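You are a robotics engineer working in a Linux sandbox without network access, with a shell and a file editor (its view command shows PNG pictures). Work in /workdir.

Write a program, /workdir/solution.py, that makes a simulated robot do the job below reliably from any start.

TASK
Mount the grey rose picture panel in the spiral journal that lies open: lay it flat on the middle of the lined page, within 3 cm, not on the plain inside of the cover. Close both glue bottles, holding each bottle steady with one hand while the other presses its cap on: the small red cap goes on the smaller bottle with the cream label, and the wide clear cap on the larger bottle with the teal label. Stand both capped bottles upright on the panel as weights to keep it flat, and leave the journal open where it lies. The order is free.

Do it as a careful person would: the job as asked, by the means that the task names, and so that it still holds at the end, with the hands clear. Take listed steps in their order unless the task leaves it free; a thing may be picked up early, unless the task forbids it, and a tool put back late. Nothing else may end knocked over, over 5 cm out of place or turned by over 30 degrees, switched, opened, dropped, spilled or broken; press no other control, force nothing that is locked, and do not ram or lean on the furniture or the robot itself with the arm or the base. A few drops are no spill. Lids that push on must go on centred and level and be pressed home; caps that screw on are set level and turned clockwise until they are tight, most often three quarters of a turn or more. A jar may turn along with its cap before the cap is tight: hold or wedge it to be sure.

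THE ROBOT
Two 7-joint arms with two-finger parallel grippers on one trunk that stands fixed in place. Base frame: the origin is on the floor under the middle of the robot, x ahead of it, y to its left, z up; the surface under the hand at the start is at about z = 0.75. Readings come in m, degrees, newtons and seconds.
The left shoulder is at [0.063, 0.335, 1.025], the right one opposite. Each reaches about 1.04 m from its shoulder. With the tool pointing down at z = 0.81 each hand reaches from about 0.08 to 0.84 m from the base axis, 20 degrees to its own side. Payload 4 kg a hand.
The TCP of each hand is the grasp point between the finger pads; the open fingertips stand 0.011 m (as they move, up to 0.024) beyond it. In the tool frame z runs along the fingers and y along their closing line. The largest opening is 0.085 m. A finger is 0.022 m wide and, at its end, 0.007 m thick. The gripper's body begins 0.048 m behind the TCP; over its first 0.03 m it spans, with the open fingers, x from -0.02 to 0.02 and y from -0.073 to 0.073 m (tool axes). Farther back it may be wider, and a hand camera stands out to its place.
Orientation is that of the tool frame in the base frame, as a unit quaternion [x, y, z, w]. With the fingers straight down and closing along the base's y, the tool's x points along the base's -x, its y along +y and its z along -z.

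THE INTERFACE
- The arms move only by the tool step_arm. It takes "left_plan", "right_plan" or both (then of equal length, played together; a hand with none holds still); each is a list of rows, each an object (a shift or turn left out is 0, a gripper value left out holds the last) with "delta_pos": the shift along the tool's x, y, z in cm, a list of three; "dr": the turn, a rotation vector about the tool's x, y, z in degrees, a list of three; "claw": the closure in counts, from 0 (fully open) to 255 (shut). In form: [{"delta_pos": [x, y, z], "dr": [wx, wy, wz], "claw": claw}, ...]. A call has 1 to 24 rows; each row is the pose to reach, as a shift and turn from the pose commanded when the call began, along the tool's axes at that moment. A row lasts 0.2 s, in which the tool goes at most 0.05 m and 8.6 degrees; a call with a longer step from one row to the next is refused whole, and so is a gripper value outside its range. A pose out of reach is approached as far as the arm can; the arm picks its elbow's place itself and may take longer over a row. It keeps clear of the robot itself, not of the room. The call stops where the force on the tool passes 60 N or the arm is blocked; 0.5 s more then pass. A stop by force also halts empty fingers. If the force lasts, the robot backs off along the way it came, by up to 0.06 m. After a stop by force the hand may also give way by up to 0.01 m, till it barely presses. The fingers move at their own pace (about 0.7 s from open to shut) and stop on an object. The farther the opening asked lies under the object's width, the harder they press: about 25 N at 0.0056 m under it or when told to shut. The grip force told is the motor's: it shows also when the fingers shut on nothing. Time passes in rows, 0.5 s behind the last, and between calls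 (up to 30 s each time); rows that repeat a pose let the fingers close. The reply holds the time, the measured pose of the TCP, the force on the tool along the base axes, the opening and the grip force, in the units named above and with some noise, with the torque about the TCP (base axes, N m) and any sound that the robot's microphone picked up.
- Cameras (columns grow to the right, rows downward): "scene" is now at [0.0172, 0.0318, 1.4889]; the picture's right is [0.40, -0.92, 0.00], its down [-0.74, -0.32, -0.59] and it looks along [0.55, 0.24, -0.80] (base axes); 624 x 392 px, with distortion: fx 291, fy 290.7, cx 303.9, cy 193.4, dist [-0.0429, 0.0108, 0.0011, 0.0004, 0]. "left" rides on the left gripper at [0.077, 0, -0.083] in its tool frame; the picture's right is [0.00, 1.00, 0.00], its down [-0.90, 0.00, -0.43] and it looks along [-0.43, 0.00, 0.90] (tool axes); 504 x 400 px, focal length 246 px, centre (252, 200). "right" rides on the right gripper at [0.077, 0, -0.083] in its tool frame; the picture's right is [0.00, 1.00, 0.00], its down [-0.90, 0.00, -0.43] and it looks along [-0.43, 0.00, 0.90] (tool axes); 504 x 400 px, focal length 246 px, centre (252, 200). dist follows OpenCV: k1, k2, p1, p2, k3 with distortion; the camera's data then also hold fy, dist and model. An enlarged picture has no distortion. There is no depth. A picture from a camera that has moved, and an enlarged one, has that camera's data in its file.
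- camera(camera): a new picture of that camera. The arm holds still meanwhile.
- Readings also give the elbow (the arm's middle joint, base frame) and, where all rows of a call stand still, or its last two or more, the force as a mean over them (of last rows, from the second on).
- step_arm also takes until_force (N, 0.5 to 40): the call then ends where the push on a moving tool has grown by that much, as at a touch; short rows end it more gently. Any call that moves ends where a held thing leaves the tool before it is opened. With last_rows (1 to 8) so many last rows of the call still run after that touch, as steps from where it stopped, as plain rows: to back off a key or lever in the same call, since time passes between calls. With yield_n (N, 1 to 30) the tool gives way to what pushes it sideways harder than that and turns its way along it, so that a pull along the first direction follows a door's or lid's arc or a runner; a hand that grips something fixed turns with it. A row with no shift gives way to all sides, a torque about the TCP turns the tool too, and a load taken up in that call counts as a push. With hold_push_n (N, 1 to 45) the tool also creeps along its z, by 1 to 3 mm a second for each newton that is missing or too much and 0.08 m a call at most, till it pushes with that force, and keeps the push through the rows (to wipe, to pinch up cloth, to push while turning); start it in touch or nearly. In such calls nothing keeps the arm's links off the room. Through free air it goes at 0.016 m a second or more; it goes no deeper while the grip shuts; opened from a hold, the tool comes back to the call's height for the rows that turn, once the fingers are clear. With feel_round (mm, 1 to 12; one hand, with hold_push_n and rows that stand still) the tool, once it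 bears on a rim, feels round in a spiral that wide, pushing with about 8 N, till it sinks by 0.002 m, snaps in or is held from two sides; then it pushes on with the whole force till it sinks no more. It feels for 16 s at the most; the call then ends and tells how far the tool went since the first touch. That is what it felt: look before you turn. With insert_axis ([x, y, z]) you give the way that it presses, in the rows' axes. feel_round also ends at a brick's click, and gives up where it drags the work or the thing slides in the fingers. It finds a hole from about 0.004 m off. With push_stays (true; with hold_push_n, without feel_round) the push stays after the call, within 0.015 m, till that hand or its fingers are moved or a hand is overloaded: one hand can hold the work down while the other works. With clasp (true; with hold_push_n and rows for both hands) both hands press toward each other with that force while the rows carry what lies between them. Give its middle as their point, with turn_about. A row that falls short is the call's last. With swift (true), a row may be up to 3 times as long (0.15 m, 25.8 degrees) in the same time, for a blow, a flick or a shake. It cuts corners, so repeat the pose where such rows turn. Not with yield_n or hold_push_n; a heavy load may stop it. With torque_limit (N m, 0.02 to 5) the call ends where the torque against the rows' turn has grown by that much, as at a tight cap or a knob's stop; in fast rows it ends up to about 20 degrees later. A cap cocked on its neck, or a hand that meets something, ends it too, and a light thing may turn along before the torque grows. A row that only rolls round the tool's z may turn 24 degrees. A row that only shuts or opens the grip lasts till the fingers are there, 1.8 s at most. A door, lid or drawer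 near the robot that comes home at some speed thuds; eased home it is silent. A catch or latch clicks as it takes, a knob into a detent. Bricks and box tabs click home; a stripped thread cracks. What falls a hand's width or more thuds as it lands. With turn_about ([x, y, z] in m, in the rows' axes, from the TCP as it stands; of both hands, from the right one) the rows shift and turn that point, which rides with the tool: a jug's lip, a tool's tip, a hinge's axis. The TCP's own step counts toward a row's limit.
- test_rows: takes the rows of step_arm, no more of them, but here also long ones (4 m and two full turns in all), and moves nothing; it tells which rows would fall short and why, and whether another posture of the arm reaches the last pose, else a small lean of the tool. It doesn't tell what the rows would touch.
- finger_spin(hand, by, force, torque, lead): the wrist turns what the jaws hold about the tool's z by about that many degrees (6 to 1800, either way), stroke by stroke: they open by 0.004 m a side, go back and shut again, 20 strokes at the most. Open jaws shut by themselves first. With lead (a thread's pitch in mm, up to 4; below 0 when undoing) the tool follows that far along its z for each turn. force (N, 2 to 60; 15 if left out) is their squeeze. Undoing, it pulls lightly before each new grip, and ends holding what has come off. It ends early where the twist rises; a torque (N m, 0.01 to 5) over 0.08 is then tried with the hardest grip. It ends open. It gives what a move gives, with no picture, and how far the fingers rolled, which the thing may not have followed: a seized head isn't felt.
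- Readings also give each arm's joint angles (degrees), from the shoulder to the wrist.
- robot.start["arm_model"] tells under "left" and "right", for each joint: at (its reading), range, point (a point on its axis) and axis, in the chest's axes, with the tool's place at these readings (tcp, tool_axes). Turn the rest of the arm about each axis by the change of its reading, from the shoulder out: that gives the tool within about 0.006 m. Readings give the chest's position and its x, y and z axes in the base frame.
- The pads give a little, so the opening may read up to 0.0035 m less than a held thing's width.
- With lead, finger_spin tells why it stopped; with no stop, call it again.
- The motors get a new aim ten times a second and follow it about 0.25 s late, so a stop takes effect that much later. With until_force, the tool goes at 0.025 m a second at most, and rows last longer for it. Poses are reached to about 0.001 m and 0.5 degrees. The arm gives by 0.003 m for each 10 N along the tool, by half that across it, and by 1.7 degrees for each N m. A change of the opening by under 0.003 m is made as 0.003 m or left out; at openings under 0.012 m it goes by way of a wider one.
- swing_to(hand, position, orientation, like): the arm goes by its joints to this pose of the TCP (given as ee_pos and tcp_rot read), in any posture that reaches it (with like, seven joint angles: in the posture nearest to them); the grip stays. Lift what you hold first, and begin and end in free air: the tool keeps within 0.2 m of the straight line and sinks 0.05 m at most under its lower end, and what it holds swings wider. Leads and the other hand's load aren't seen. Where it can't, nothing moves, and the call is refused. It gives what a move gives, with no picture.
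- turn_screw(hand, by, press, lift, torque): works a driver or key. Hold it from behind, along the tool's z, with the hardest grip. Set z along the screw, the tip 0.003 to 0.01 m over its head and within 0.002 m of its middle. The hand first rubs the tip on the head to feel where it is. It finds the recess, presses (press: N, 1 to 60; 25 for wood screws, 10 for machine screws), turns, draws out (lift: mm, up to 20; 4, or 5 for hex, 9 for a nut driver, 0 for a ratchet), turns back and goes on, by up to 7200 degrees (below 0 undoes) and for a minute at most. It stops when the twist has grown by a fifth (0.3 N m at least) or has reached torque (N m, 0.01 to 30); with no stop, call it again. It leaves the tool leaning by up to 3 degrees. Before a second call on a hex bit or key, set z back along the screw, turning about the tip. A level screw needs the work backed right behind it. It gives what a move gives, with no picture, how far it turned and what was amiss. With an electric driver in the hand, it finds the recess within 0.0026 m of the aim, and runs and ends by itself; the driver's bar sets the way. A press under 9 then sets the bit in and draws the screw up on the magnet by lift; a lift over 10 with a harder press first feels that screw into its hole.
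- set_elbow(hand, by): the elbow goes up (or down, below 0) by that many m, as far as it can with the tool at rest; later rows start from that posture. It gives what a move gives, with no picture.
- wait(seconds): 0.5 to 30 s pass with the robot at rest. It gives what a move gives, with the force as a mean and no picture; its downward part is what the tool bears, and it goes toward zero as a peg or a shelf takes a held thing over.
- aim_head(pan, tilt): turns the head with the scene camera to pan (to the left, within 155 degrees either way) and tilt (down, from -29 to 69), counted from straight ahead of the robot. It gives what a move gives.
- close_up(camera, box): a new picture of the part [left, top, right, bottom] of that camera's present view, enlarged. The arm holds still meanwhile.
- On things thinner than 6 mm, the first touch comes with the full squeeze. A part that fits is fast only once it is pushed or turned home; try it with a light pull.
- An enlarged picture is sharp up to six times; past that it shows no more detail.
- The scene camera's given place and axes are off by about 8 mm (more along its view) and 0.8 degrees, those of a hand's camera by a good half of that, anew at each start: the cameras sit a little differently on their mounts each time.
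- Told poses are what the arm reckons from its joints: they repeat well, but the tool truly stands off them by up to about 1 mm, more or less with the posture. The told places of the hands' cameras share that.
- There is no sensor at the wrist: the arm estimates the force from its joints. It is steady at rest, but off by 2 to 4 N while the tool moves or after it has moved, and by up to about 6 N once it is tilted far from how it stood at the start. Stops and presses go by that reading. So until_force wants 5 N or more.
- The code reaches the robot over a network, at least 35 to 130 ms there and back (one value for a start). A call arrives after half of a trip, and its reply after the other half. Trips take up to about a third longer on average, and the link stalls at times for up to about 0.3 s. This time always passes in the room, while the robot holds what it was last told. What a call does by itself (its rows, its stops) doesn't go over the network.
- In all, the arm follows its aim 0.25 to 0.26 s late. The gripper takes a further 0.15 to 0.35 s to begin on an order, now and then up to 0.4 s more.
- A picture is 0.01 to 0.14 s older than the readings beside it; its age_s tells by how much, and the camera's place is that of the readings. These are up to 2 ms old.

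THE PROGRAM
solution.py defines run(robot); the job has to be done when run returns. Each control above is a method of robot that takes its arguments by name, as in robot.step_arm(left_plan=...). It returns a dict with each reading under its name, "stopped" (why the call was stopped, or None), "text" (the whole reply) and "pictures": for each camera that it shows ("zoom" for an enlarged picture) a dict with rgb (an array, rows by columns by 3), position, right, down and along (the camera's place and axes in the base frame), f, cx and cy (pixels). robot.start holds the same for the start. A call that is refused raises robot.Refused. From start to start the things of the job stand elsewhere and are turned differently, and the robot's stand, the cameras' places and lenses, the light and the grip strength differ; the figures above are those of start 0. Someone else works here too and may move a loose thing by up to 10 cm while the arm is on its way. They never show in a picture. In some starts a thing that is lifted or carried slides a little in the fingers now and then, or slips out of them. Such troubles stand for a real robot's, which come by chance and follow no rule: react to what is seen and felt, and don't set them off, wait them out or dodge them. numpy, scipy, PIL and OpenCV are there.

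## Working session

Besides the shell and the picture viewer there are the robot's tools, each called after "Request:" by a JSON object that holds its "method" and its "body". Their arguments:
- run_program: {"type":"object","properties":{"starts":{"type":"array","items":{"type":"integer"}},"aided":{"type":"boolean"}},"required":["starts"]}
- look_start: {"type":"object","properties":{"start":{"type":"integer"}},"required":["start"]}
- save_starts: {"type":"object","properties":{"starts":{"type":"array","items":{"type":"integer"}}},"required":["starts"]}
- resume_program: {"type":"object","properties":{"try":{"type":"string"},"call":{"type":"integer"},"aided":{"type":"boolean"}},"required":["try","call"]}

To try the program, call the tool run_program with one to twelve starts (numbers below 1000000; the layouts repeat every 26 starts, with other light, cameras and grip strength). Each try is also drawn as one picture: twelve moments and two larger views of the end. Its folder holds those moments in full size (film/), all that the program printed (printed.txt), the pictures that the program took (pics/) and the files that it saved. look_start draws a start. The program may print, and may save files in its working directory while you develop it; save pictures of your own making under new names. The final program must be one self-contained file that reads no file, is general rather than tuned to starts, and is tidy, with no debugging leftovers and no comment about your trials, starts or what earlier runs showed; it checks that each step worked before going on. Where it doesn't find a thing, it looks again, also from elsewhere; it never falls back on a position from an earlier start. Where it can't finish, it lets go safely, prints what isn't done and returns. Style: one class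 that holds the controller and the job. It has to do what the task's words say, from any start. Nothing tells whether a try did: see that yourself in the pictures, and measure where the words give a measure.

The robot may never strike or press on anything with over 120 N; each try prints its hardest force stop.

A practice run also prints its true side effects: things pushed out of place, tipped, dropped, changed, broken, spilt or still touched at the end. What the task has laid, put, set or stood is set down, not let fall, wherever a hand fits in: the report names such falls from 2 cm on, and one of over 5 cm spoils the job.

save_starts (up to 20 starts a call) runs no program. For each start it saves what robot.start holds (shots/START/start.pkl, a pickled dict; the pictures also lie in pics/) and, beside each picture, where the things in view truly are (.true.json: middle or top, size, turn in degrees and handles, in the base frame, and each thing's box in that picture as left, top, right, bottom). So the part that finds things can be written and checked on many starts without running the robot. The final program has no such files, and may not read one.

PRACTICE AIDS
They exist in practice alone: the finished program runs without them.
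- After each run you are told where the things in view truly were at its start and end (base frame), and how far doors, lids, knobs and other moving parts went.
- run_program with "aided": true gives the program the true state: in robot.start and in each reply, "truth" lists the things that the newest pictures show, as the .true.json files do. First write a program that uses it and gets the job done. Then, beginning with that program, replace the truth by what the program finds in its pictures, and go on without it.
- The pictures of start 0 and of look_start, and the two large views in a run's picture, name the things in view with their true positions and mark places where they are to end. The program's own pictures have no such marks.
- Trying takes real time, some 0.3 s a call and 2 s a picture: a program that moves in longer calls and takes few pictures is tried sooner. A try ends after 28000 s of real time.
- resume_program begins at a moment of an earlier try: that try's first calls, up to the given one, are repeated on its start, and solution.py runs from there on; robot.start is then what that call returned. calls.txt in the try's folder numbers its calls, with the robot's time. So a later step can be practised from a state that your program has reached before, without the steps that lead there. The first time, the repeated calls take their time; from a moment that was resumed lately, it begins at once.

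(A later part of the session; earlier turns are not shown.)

```bash
cd /workdir && ls -la . src dev && cat src/a_head.py src/b_geo.py
```

```text
.:
total 48
drwxr-xr-x  9 agent agent 4096 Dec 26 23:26 .
drwxr-xr-x 22 root  root  4096 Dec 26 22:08 ..
drwxr-xr-x  2 agent agent 4096 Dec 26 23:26 dev
drwxr-xr-x  2 agent agent 4096 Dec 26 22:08 pics
drwxr-xr-x 20 agent agent 4096 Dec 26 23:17 runs
drwxr-xr-x 42 agent agent 4096 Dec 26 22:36 shots
-rw-r--r--  1 agent agent 8276 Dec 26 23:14 solution.py
drwxr-xr-x  2 agent agent 4096 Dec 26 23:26 src
drwxr-xr-x  3 agent agent 4096 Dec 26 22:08 start0
drwxr-xr-x  2 agent agent 4096 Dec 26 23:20 v

dev:
total 72
drwxr-xr-x 2 agent agent 4096 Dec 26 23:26 .
drwxr-xr-x 9 agent agent 4096 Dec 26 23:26 ..
-rw-r--r-- 1 agent agent 2349 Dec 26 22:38 base0.py
-rw-r--r-- 1 agent agent 7262 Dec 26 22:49 base1.py
-rw-r--r-- 1 agent agent 3229 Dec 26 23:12 cal1.py
-rw-r--r-- 1 agent agent  480 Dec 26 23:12 cal2.py
-rw-r--r-- 1 agent agent 1348 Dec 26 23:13 cal3.py
-rw-r--r-- 1 agent agent 1100 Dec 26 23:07 f1.py
-rw-r--r-- 1 agent agent 1032 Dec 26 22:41 m1.py
-rw-r--r-- 1 agent agent  238 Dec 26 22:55 m2.py
-rw-r--r-- 1 agent agent  984 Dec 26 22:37 montage.py
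-rw-r--r-- 1 agent agent  615 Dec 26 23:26 off.py
-rw-r--r-- 1 agent agent 1860 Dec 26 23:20 s1.py
-rw-r--r-- 1 agent agent  673 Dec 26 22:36 summ.py
-rw-r--r-- 1 agent agent  894 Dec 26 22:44 t_ik.py
-rw-r--r-- 1 agent agent 1780 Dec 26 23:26 t_see.py
-rw-r--r-- 1 agent agent 2326 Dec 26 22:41 vis.py

src:
total 44
drwxr-xr-x 2 agent agent  4096 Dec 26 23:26 .
drwxr-xr-x 9 agent agent  4096 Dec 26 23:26 ..
-rw-r--r-- 1 agent agent  2271 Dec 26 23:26 a_head.py
-rw-r--r-- 1 agent agent  1323 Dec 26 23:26 b_geo.py
-rw-r--r-- 1 agent agent 24902 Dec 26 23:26 c_see.py
"""Lays the rose panel on the journal's lined page, caps both glue bottles and stands them on it."""
from itertools import product

import cv2
import numpy as np
from scipy.optimize import least_squares
from scipy.spatial.transform import Rotation

UP = np.array([0.0, 0.0, 1.0])
TABLE = 0.75
PAGE = TABLE + 0.016
CLUTTER = TABLE + 0.014           # flat odds and ends on the desk stay below this
PAGE_HALF = (0.0985, 0.0735)      # along the spiral, and toward it
PANEL_HALF = (0.070, 0.053)

# Round things as (height over the foot or mouth, radius) in mm.
PROFILES = {
    'tacky bottle': [(0, 20), (2, 21.2), (87.5, 21.2), (97.5, 18.3), (103.5, 12), (117.6, 12),
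                     (117.7, 3.3), (131, 1.4)],
    'paper bottle': [(0, 16), (2, 17.2), (69, 17.2), (76, 14.5), (81, 9.8), (91.6, 9.8),
                     (91.7, 3.7), (113, 1.2)],
    'clear cap': [(0, 15.3), (16.5, 14.7), (16.6, 8.3), (34, 7.2)],
    'red cap': [(0, 8), (8, 7.3), (18, 5.3), (22, 5.2), (29, 4)],
}
CAP_OF = {'tacky bottle': 'clear cap', 'paper bottle': 'red cap'}
HOLD_HEIGHT = {'tacky bottle': 0.060, 'paper bottle': 0.054}
SEAT_HEIGHT = {'tacky bottle': 0.103, 'paper bottle': 0.0916}   # of the cap's mouth, pressed home

# The hand camera's nominal place and axes (right, down, along) in the tool frame.
CAMERA_AT = np.array([0.0769, 0.0, -0.0834])
CAMERA_AXES = np.array([[0, 1, 0], [-0.9026, 0, -0.4304], [-0.4304, 0, 0.9026]]).T
SHOULDER = {'left': np.array([0.061, 0.335, 1.025]), 'right': np.array([0.061, -0.335, 1.025])}


class Trouble(Exception):
    """A step did not go as it should."""


class JournalJob:
    """Controller and job. A pose is a pair (position, rotation matrix) in the base frame."""

    def __init__(self, robot):
        self.robot = robot
        self.state = robot.start
        self.mount = {}       # hand -> its camera's true pose in the tool frame
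        self.things = {}      # name -> pose, for things that stand or lie free
        self.held = {}        # hand -> (name, pose in the tool frame)
        self.capped = set()
        self.desk = None      # x of its front edge, y of its right edge
        self.bare = None      # distance to the nearest thing, for each cell of the desk
        self.lamp = None
        self.done = set()

    # ------------------------------------------------------------------ geometry

    @staticmethod
    def unit(vectors):
        return vectors / np.maximum(np.linalg.norm(vectors, axis=-1, keepdims=True), 1e-12)

    @staticmethod
    def yawed(degrees):
        return Rotation.from_euler('z', degrees, degrees=True).as_matrix()

    @staticmethod
    def bearing(vector):
        return np.degrees(np.arctan2(vector[1], vector[0]))

    @staticmethod
    def tool(bearing, lean=0.0, roll=0.0):
        """Fingers that lean from straight down toward a bearing; at roll 0 the camera is on that side."""
        return Rotation.from_euler('ZYZ', [bearing, 180 - lean, 180 + roll], degrees=True).as_matrix()

    @staticmethod
    def along(axis, source=UP):
        """The least turn that takes one direction to another."""
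        return Rotation.align_vectors([axis], [source])[0].as_matrix()

    @staticmethod
    def chain(outer, inner):
        return outer[0] + outer[1] @ inner[0], outer[1] @ inner[1]

    @staticmethod
    def inverse(pose):
        return -pose[1].T @ pose[0], pose[1].T

    @staticmethod
    def fingertip(gap):
        """How far the fingertips stand beyond the TCP at an opening."""
        return np.interp(gap, [0, 0.025, 0.048, 0.066, 0.085], [0.0239, 0.0237, 0.0214, 0.0176, 0.011])
```

```bash
cd /workdir && cat src/c_see.py
```

```text
    # ------------------------------------------------------------------ pictures

    def view(self, hand, picture):
        """A hand camera's picture with its true pose, and with the hand itself blanked out."""
        told = np.column_stack([picture['right'], picture['down'], picture['along']])
        turn = told @ CAMERA_AXES.T
        tool = (picture['position'] - turn @ CAMERA_AT, turn)
        eye, axes = self.chain(tool, self.mount.get(hand, (CAMERA_AT, CAMERA_AXES)))
        rgb = cv2.GaussianBlur(np.asarray(picture['rgb'], np.float32), (0, 0), 0.7)
        view = {'eye': eye, 'axes': axes, 'f': picture['f'], 'tool': tool, 'whole': rgb,
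                'centre': np.array([picture['cx'], picture['cy']])}
        half = self.gap(hand) / 2
        tip = self.fingertip(2 * half) - 0.002
        hidden = np.zeros(rgb.shape[:2], np.uint8)
        parts = [list(product((-0.04, 0.034), (-0.045, 0.045), (-0.07, -0.075)))]
        for side in (-1, 1):
            pad = (side * (half - 0.0005), side * (half + 0.012))
            parts.append(list(product((-0.012, 0.012), pad, (tip, tip - 0.04))))
            parts.append(list(product((-0.015, 0.015), pad, (tip - 0.032,)))
                         + list(product((-0.02, 0.02), (side * 0.012, side * 0.078), (-0.062,)))
                         + list(product((-0.015, 0.015), (side * (0.05 + 0.6 * half),), (tip - 0.048,))))
        for part in parts:
            corners = self.project(view, tool[0] + np.array(part) @ turn.T)
            cv2.fillConvexPoly(hidden, cv2.convexHull(corners.astype(np.int32)), 1)
        view['rgb'] = np.where(hidden[..., None] > 0, np.float32(np.nan), rgb)
        return view

    def look(self, hand, at=None, size=None):
        """Takes a picture; with a point and a size, an enlarged one of that much around the point."""
        if at is None:
            return self.view(hand, self.call('camera', camera=hand)['pictures'][hand])
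        nominal = self.robot.start['pictures'][hand]
        height, width = nominal['rgb'].shape[:2]
        eye, axes = self.chain(self.pose(hand), self.mount[hand])
        middle = self.project({'eye': eye, 'axes': axes, 'f': nominal['f'],
                               'centre': np.array([nominal['cx'], nominal['cy']])}, at)
        half = np.clip(size / 2 * nominal['f'] / np.linalg.norm(at - eye), 36, height / 2)
        half = half * np.array([width / height, 1])
        middle = np.clip(middle, half, [width, height] - half)
        box = [int(v) for v in (*(middle - half), *(middle + half))]
        return self.view(hand, self.call('close_up', camera=hand, box=box)['pictures']['zoom'])

    @staticmethod
    def project(view, points):
        seen = (np.asarray(points) - view['eye']) @ view['axes']
        return view['centre'] + view['f'] * seen[..., :2] / np.maximum(seen[..., 2:], 1e-3)

    def probe(self, view, points):
        """The colours that a view shows at points in space; NaN where it shows nothing."""
        pixels = (self.project(view, points) - 0.5).astype(np.float32).reshape(-1, 2)
        padded = np.resize(np.clip(pixels, -9, 9999), (len(pixels) // 1024 + 1, 1024, 2))
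        colours = cv2.remap(view['rgb'], padded, None, cv2.INTER_LINEAR,
                            borderMode=cv2.BORDER_CONSTANT, borderValue=(np.nan,) * 3)
        return colours.reshape(-1, 3)[:len(pixels)].reshape(np.shape(points))

    @staticmethod
    def grid(xs, ys, z):
        return np.stack(np.broadcast_arrays(xs[:, None], ys[None, :], z), -1)

    @staticmethod
    def mean(values, axis=None, least=1, empty=0.0):
        """Mean of the values that were seen, or `empty` where there are fewer than `least`."""
        count = np.isfinite(values).sum(axis)
        return np.where(count >= least, np.nansum(values, axis) / np.maximum(count, 1), empty)

    @staticmethod
    def tone(colours, kind):
        """One number for each colour, high for that kind of colour."""
        r, g, b = np.moveaxis(colours, -1, 0)
        if kind == 'pale':
            return b
        if kind == 'light':
            return g
        if kind == 'red':
            return np.maximum(r - g - np.abs(g - b), 0)
        if kind == 'teal':
            return (np.minimum(g, b) - r) / (g + 20)
        if kind == 'green':
            return (g - np.maximum(r, b)) / (g + 20)
        wood = (g > 0.48 * r) & (g < 0.82 * r) & (b < 0.72 * g) & (r > 25)
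        return np.where(np.isnan(r), np.nan, wood)

    def contrast(self, view, inner, outer, kind):
        a, b = (self.tone(self.probe(view, points), kind) for points in (inner, outer))
        return (a - b) / (a + b + 20)

    # ------------------------------------------------------------------ shapes and their fit

    def profile(self, name):
        """Heights and radii of a round thing, a bottle with its cap once that is on."""
        rings = np.array(PROFILES[name]) / 1000
        if name in self.capped:
            cap = np.array(PROFILES[CAP_OF[name]]) / 1000 + [SEAT_HEIGHT[name], 0]
            rings = np.vstack([rings[rings[:, 0] < cap[0, 0] - 1e-4], cap])
        return rings.T

    def outline(self, name, eye, spacing=0.0015):
        """Points and outward normals of a round thing's outline from an eye, in its own frame."""
        heights, radii = self.profile(name)
        facing = np.arctan2(eye[1], eye[0])
        points, tangents = [], []

        def ring(height, radius, angle):
            return np.stack(np.broadcast_arrays(radius * np.cos(angle), radius * np.sin(angle), height), -1)

        for height, radius in zip(heights, radii):
            angles = facing + np.linspace(0, 2 * np.pi, 2 * int(np.pi * radius / spacing) + 4, endpoint=False)
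            points.append(ring(height, radius, angles))
            tangents.append(ring(0.0, 1.0, angles + np.pi / 2))
        for h0, h1, r0, r1 in zip(heights, heights[1:], radii, radii[1:]):
            slope = (r1 - r0) / (h1 - h0)
            cosine = (r0 + slope * (eye[2] - h0)) / max(np.hypot(*eye[:2]), 1e-6)
            along = np.arange(h0 + spacing / 2, h1, spacing)
            for side in (-1, 1) if abs(cosine) < 1 else ():
                angle = facing + side * np.arccos(cosine)
                points.append(ring(along, r0 + slope * (along - h0), angle))
                tangents.append(ring(np.ones_like(along), slope, angle))
        points = np.vstack(points)
        rays = self.unit(points - eye)
        normals = self.unit(np.cross(np.vstack(tangents), rays))
        normals *= np.sign(np.sum(normals * (points - [0, 0, 1] * points), 1) + 1e-12)[:, None]
        depth = np.linspace(-1, 1, 161)[:, None] * heights[-1]
        beside = (points + 0.0003 * normals)[:, None] + depth * rays[:, None]
        covered = np.hypot(beside[..., 0], beside[..., 1]) < np.interp(beside[..., 2], heights, radii, 0, 0)
        return points[~covered.any(1)], normals[~covered.any(1)]

    @staticmethod
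    def frame_edges(half, sides=range(4), share=0.85):
        """Points and outward normals along sides (+x, +y, -x, -y) of a flat rectangle."""
        points, normals = [], []
        for side in sides:
            normal = np.roll([1.0, 0.0], side % 2) * (1 if side < 2 else -1)
            for t in np.linspace(-share, share, 20):
                points.append([*((normal + t * normal[::-1]) * half), 0.0])
                normals.append([*normal, 0.0])
        return np.array(points), np.array(normals)

    def fit(self, views, edges, pose, spread, kind, reaches, noise=1.0):
        """Moves a pose until the edges of its shape lie on edges in the pictures.

        edges(eye) gives points and normals in the shape's frame; the tone falls along the normals.
        spread is the doubt in the shift and the turn. Returns the pose and the share of edges met.
        """
        spread = np.maximum(spread, 1e-6)

        def placed(x):
            return pose[0] + x[:3], Rotation.from_rotvec(x[3:]).as_matrix() @ pose[1]

        def misses(x):
            origin, turn = placed(x)
            return np.concatenate([np.sum((self.project(view, origin + local @ turn.T) - found) * across, 1)
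                                   for view, local, found, across in targets])

        x = np.zeros(6)
        for reach in reaches:
            origin, turn = placed(x)
            steps = np.linspace(-reach, reach, 25)
            targets, shown = [], 0
            for view in views:
                local, normals = edges(turn.T @ (view['eye'] - origin))
                lines = origin + (local[:, None] + steps[:, None] * normals[:, None]) @ turn.T
                tones = self.tone(self.probe(view, lines), kind)
                seen = np.isfinite(tones).all(1)
                if not seen.any():
                    continue
                local, lines, tones = local[seen], lines[seen], tones[seen]
                fall = np.maximum(-np.gradient(cv2.blur(tones, (3, 1)), axis=1), 0)
                peak = np.argmax(fall * (1 - 0.6 * (steps / reach) ** 2), 1)
                rows = np.arange(len(peak))
                weight = np.maximum(fall - 0.5 * fall[rows, peak, None], 0) + 1e-9
                weight *= np.abs(np.arange(25) - peak[:, None]) <= 5
                pixels = self.project(view, lines)
                found = np.sum(weight[..., None] * pixels, 1) / weight.sum(1)[:, None]
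                before, after = tones[rows, np.maximum(peak - 6, 0)], tones[rows, np.minimum(peak + 6, 24)]
                real = (before - after) / (before + after + 20) > 0.03
                span = pixels[:, -1] - pixels[:, 0]
                tolerance = noise * max(0.7, 0.0003 * view['f'] / np.linalg.norm(view['eye'] - origin))
                targets.append((view, local[real], found[real], self.unit(span)[real] / tolerance))
                shown += len(local)
            if sum(len(target[1]) for target in targets) < 12:
                return pose, 0.0
            x = least_squares(lambda v: np.r_[misses(v), v / spread], x, x_scale=spread, loss='soft_l1').x
        return placed(x), np.sum(np.abs(misses(x)) < 1.5) / shown

    def fit_round(self, views, name, pose, spread, reaches):
        kind = 'red' if name == 'red cap' else 'pale'
        spacing = self.profile(name)[0][-1] / 50
        return self.fit(views, lambda eye: self.outline(name, eye, spacing), pose, np.array(spread), kind, reaches)

    def calibrate(self, hand, picture):
        """Finds how a camera sits on its mount from the grey sides of the open finger pads."""
        view = self.view(hand, picture)
        view['rgb'] = view['whole']
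        corners = np.array([[0.0444, -0.0268], [0.0443, 0.0079], [0.0496, 0.0079], [0.0497, -0.0268]])
        borders = [(0, 1, 0.06, 0.94, 16, (-1, 0)), (3, 2, 0.06, 0.7, 12, (1, 0)), (0, 3, 0.2, 0.8, 8, (0, -1))]
        points, normals, groups = [], [], []
        for side, (group, (a, b, first, last, count, normal)) in product((-1, 1), enumerate(borders)):
            for t in np.linspace(first, last, count):
                y, z = corners[a] + t * (corners[b] - corners[a])
                points.append([0.011, side * y, z] - CAMERA_AT)
                normals.append([0, side * normal[0], normal[1]])
                groups.append(group)
        points, normals, groups, turn = np.array(points), np.array(normals, float), np.array(groups), view['tool'][1]
        shifts = np.array(list(product(np.arange(-0.018, 0.0181, 0.0012), repeat=3)))
        spots = view['eye'] + (shifts[:, None] + points[::2]) @ turn.T
        step = 0.0012 * normals[::2] @ turn.T
        contrast = np.clip(self.contrast(view, spots - step, spots + step, 'light'), -0.15, 0.25)
        best = shifts[np.argmax(sum(self.mean(contrast[:, groups[::2] == k], 1) for k in range(3)))]
        (origin, fitted), share = self.fit([view], lambda eye: (points, normals), (view['eye'] + turn @ best, turn),
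                                           np.repeat([0.004, 0.004], 3), 'light', (0.002, 0.0012, 0.0012))
        if share > 0.6:
            self.mount[hand] = (CAMERA_AT + fitted.T @ (view['eye'] - origin), fitted.T @ turn @ CAMERA_AXES)
        return share > 0.6

    # ------------------------------------------------------------------ finding things

    def area(self, step, z, near=None, within=0.14):
        """A grid over the desk's part that the arms reach, or around a point."""
        low, high = ((0.18, -0.56), (1.02, 0.56)) if near is None else (near[:2] - within, near[:2] + within)
        return self.grid(np.arange(low[0], high[0], step), np.arange(low[1], high[1], step), z)

    @staticmethod
    def peaks(spots, scores, count, apart):
        """The best spots, each some way from the better ones."""
        scores, chosen = np.array(scores, float), []
        while len(chosen) < count and len(scores) and scores.max() > 0:
            chosen.append(int(np.argmax(scores)))
            scores[np.linalg.norm(spots - spots[chosen[-1]], axis=1) < apart] = 0
        return chosen

    def outline_score(self, views, name, feet, width):
        """How well a pale round thing that stood at each of the feet would stand out in the views."""
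        scores = np.full((len(views), len(feet)), np.nan)
        cells = np.unique(np.floor(feet / 0.05), axis=0, return_inverse=True)[1].ravel()
        for (k, view), cell in product(enumerate(views), np.unique(cells)):
            here = feet[cells == cell]
            if np.isnan(self.probe(view, here + 0.01 * UP)).all():
                continue
            points, normals = self.outline(name, view['eye'] - here.mean(0), 0.005)
            spots = here[:, None] + points
            contrast = self.contrast(view, spots - width * normals, spots + width * normals, 'pale')
            scores[k, cells == cell] = self.mean(np.clip(contrast, -0.1, 0.25) * 4, 1, 0.6 * len(points), np.nan)
        return self.mean(scores, 0)

    def shows(self, views, points, kind):
        """Mean tone at points over the views, each view's paleness counted in units of its wood's red."""
        return self.mean(np.array([self.tone(self.probe(view, points), kind) / (self.exposure(view) if kind in (
            'pale', 'light', 'red') else 1) for view in views]), 0, empty=np.nan)

    def exposure(self, view):
        if 'exposure' not in view:
            colours = view['rgb'][::4, ::4].reshape(-1, 3)
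            wood = colours[self.tone(colours, 'wood') == 1]
            view['exposure'] = np.clip(np.median(wood[:, 0]), 55, 140) if len(wood) > 200 else 95.0
        return view['exposure']

    def find_bottle(self, views, name, near=None, level=TABLE):
        """The pose of an upright bottle, told from other things by its outline and its label."""
        top = self.profile(name)[0][-1]
        feet = self.area(0.003, level, near).reshape(-1, 3)
        for share in (0.55, 0.78):
            feet = feet[self.shows(views, feet + share * top * UP, 'pale') > 0.45]
        if not len(feet):
            return None
        scores = self.outline_score(views, name, feet, 0.003)
        best, best_score = None, 0.0
        for k in self.peaks(feet, scores, 4, 0.025):
            pose, share = self.fit_round(views, name, (feet[k], np.eye(3)), [0.01, 0.01, 0.001, 0, 0, 0],
                                         (0.005, 0.003))
            teal = self.label_teal(views, name, pose[0])
            self.note(name, feet[k], scores[k], share, teal)
            if (teal > 0.25) == (name == 'tacky bottle') and scores[k] > 0.3 and share * scores[k] > best_score:
                best, best_score = pose, share * scores[k]
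        return best if best_score > 0.2 else None

    def label_teal(self, views, name, foot):
        """The share of a bottle's label, where it faces the cameras, that looks teal."""
        radius, tones = self.profile(name)[1].max(), []
        for view in views:
            toward = view['eye'] - foot
            angles = np.arctan2(toward[1], toward[0]) + np.radians(np.arange(-60, 61, 10))
            band = np.stack(np.broadcast_arrays(radius * np.cos(angles), radius * np.sin(angles),
                                                np.arange(0.014, 0.046, 0.004)[:, None]), -1)
            tones.append(self.tone(self.probe(view, foot + band), 'teal'))
        tones = np.array(tones)
        return float(self.mean(np.where(np.isnan(tones), np.nan, tones > 0.04)))

    def find_clear_cap(self, views, near=None):
        """The pose of the clear cap where it stands on its mouth."""
        feet = self.area(0.002, TABLE, near).reshape(-1, 3)
        pale = self.shows(views, feet + 0.016 * UP, 'pale')
        feet = feet[(pale > 0.45) & (pale < 1.7)]
        around = [self.unit(np.array([x, y, 0.0])) for x, y in product((-1, 0, 1), repeat=2) if x or y]
        wood = self.shows(views, feet[:, None] + 0.034 * np.array(around), 'wood')
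        feet = feet[self.mean(wood, 1) > 0.3]
        if not len(feet):
            return None
        scores = self.outline_score(views, 'clear cap', feet, 0.002)
        best, best_score = None, 0.0
        for k in self.peaks(feet, scores, 4, 0.015):
            pose, share = self.fit_round(views, 'clear cap', (feet[k], np.eye(3)), [0.01, 0.01, 0.0005, 0, 0, 0],
                                         (0.004, 0.0025))
            self.note('clear', feet[k], scores[k], share)
            if share * scores[k] > best_score:
                best, best_score = pose, share * scores[k]
        return best if best_score > 0.35 else None

    def find_red_cap(self, views, near=None):
        """The pose of the red cap's mouth, its z toward the tip, where it lies on its side."""
        heights, radii = self.profile('red cap')
        step = 0.001
        spots = self.area(step, TABLE + 0.008, near)
        best, best_score = None, 0.0
        for view in views:
            colours = self.probe(view, spots)
            red = np.nan_to_num(self.tone(colours, 'red') / (colours[..., 0] + 20)) > 0.36
            _, labels, stats, _ = cv2.connectedComponentsWithStats(red.astype(np.uint8))
            for label in np.flatnonzero(np.abs(stats[:, cv2.CC_STAT_AREA] * step ** 2 - 5e-4) < 3.3e-4):
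                blob = spots[labels == label]
                middle = blob.mean(0)
                _, sizes, axes = np.linalg.svd(blob - middle, full_matrices=False)
                if not 0.005 < sizes[0] / np.sqrt(len(blob)) < 0.0125:
                    continue
                for way in (axes[0], -axes[0]):
                    axis = self.unit(way - 0.12 * UP)
                    guess = (middle - 0.45 * heights[-1] * way + 0.002 * UP, self.along(axis))
                    pose, share = self.fit_round([view], 'red cap', guess, [0.01, 0.01, 0.0005, 0.01, 0.01, 0.3],
                                                 (0.004, 0.002, 0.0015))
                    score = share * view['f'] / np.linalg.norm(view['eye'] - middle) / 1000
                    self.note('red', middle, way, len(blob), share, score)
                    if share > 0.6 and score > best_score:
                        best, best_score = pose, score
        return best

    def find_panel(self, views, near=None, level=TABLE):
        """The panel's pose, x along its length: a white band round a darker field with a pink rose."""
        spots = self.area(0.003, level + 0.001, near)
        rose = cv2.blur(np.nan_to_num(self.shows(views, spots, 'red')), (7, 7))
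        pale = cv2.blur(np.nan_to_num(self.shows(views, spots, 'pale')), (7, 7))
        centres = spots[(rose > 0.12) & (pale > 0.5)]
        band, normals = self.frame_edges((0.054, 0.0435))
        band, normals = band[::2], normals[::2]
        best, best_score = None, 0.3
        for yaw in np.arange(0, 180, 4) if len(centres) else ():
            turn = self.yawed(yaw)
            white = centres[:, None] + band @ turn.T
            contrast = self.mean(np.array([self.contrast(view, white, white - 0.012 * normals @ turn.T, 'light')
                                           for view in views]), 0, empty=np.nan)
            sides = self.mean(np.clip(contrast, -0.1, 0.3).reshape(len(centres), 4, -1) / 0.3, 2, 3)
            scores = np.sort(sides, 1)[:, :3].mean(1)
            if scores.max() > best_score:
                best, best_score = (centres[np.argmax(scores)], turn), scores.max()
        if best is None:
            return None
        inner, inward = self.frame_edges((0.051, 0.0405))
        outer, outward = self.frame_edges((0.06, 0.051), (1, 3))
        edges = (np.vstack([inner, outer]), np.vstack([-inward, outward])) if level == TABLE else (inner, -inward)
        pose, share = self.fit(views, lambda eye: edges, best, np.array([0.01, 0.01, 0.0005, 0, 0, 0.1]), 'light',
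                               (0.005, 0.003), noise=2.0)
        self.note('panel', best[0], best_score, share)
        return pose if share > 0.6 else None

    def find_pages(self, views):
        """The poses of the open journal's two halves, each with its y toward the spiral."""
        step = 0.002
        spots = self.area(step, PAGE)
        spots = np.concatenate([spots, spots[:, :60] + [0, spots.shape[1] * step, 0]], 1)
        white = (np.nan_to_num(self.shows(views, spots, 'pale')) > 1.0).astype(np.uint8)
        white = cv2.morphologyEx(white, cv2.MORPH_OPEN, cv2.getStructuringElement(cv2.MORPH_ELLIPSE, (31, 31)))
        white = cv2.morphologyEx(white, cv2.MORPH_CLOSE, np.ones((21, 21), np.uint8))
        for contour in cv2.findContours(white, cv2.RETR_EXTERNAL, cv2.CHAIN_APPROX_SIMPLE)[0]:
            (column, row), sizes, angle = cv2.minAreaRect(contour)
            self.note('pages', np.array(sizes) * step)
            if abs(max(sizes) * step - 4 * PAGE_HALF[1]) < 0.035 and abs(min(sizes) * step - 2 * PAGE_HALF[0]) < 0.025:
                middle = spots[int(row), int(column)]
                turns = [self.yawed(half - angle - (0 if sizes[0] > sizes[1] else 90)) for half in (0, 180)]
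                return [(middle - PAGE_HALF[1] * turn[:, 1], turn) for turn in turns]
        return None

    def ruling(self, view, page):
        """How strongly a half of the journal shows fine lines that run toward the spiral."""
        local = self.grid(np.arange(-0.07, 0.07, 0.0004), np.arange(-0.045, 0.045, 0.002), 0.0)
        shade = self.mean(self.tone(self.probe(view, page[0] + local @ page[1].T), 'pale'), 1, empty=np.nan)
        shade = shade[np.isfinite(shade)].astype(np.float32)[None]
        return float(np.abs(shade - cv2.blur(shade, (25, 1))).mean()) if shade.size > 100 else 0.0

    def fit_page(self, views, page):
        edges = self.frame_edges(PAGE_HALF, (0, 2, 3))
        pose, share = self.fit(views, lambda eye: edges, page, np.array([0.02, 0.02, 0, 0, 0, 0.1]), 'pale',
                               (0.016, 0.008, 0.004), noise=2.0)
        self.note('page', share)
        return pose if share > 0.5 else None

    def find_edge(self, views, start, way, length):
        """How far from a point on the desk its edge lies that way: the first long, straight change of colour."""
        across = np.arange(0, 0.5, 0.001)
        along = np.linspace(-length / 2, length / 2, 60)
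        lines = start + across[:, None, None] * way + along[:, None] * np.cross(UP, way)
        change = []
        for view in views:
            colours = np.log(self.probe(view, lines) + 10)
            change.append(np.linalg.norm(colours[6:] - colours[:-6], axis=2))
        change = self.mean(np.array(change), 0, empty=np.nan)
        change = np.where(np.isfinite(change).sum(1) > 30, np.nanpercentile(
            np.where(np.isfinite(change).any(1)[:, None], change, 0), 35, axis=1), 0)
        first = np.flatnonzero(change > max(0.12, 3 * np.median(change[:100])))
        self.note('edge', np.median(change[:100]), change[first[0]:first[0] + 12].max() if len(first) else change.max())
        if not len(first):
            return None
        weight = change[first[0]:first[0] + 12]
        weight = np.maximum(weight - 0.6 * weight.max(), 0)
        return float(np.average(across[first[0] + 3:][:len(weight)], weights=weight))

    def find_lamp(self, views):
        spots = self.area(0.005, TABLE + 0.01)
        green = (np.nan_to_num(self.shows(views, spots, 'green')) > 0.04).astype(np.uint8)
        depth = cv2.distanceTransform(green, cv2.DIST_L2, 5) * 0.005
        self.note('lamp', depth.max())
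        return spots[np.unravel_index(np.argmax(depth), depth.shape)] if depth.max() > 0.035 else None

    def map_desk(self, views):
        """Notes for each cell of the desk how far it is from anything that is not bare wood."""
        spots = self.area(0.004, TABLE)
        wood = np.nan_to_num(self.shows(views, spots, 'wood')) > 0.3
        wood &= (spots[..., 0] > self.desk[0]) & (spots[..., 1] > self.desk[1])
        wood = cv2.morphologyEx(wood.astype(np.uint8), cv2.MORPH_OPEN, np.ones((2, 2), np.uint8))
        self.bare = cv2.distanceTransform(wood, cv2.DIST_L2, 5) * 0.004
```

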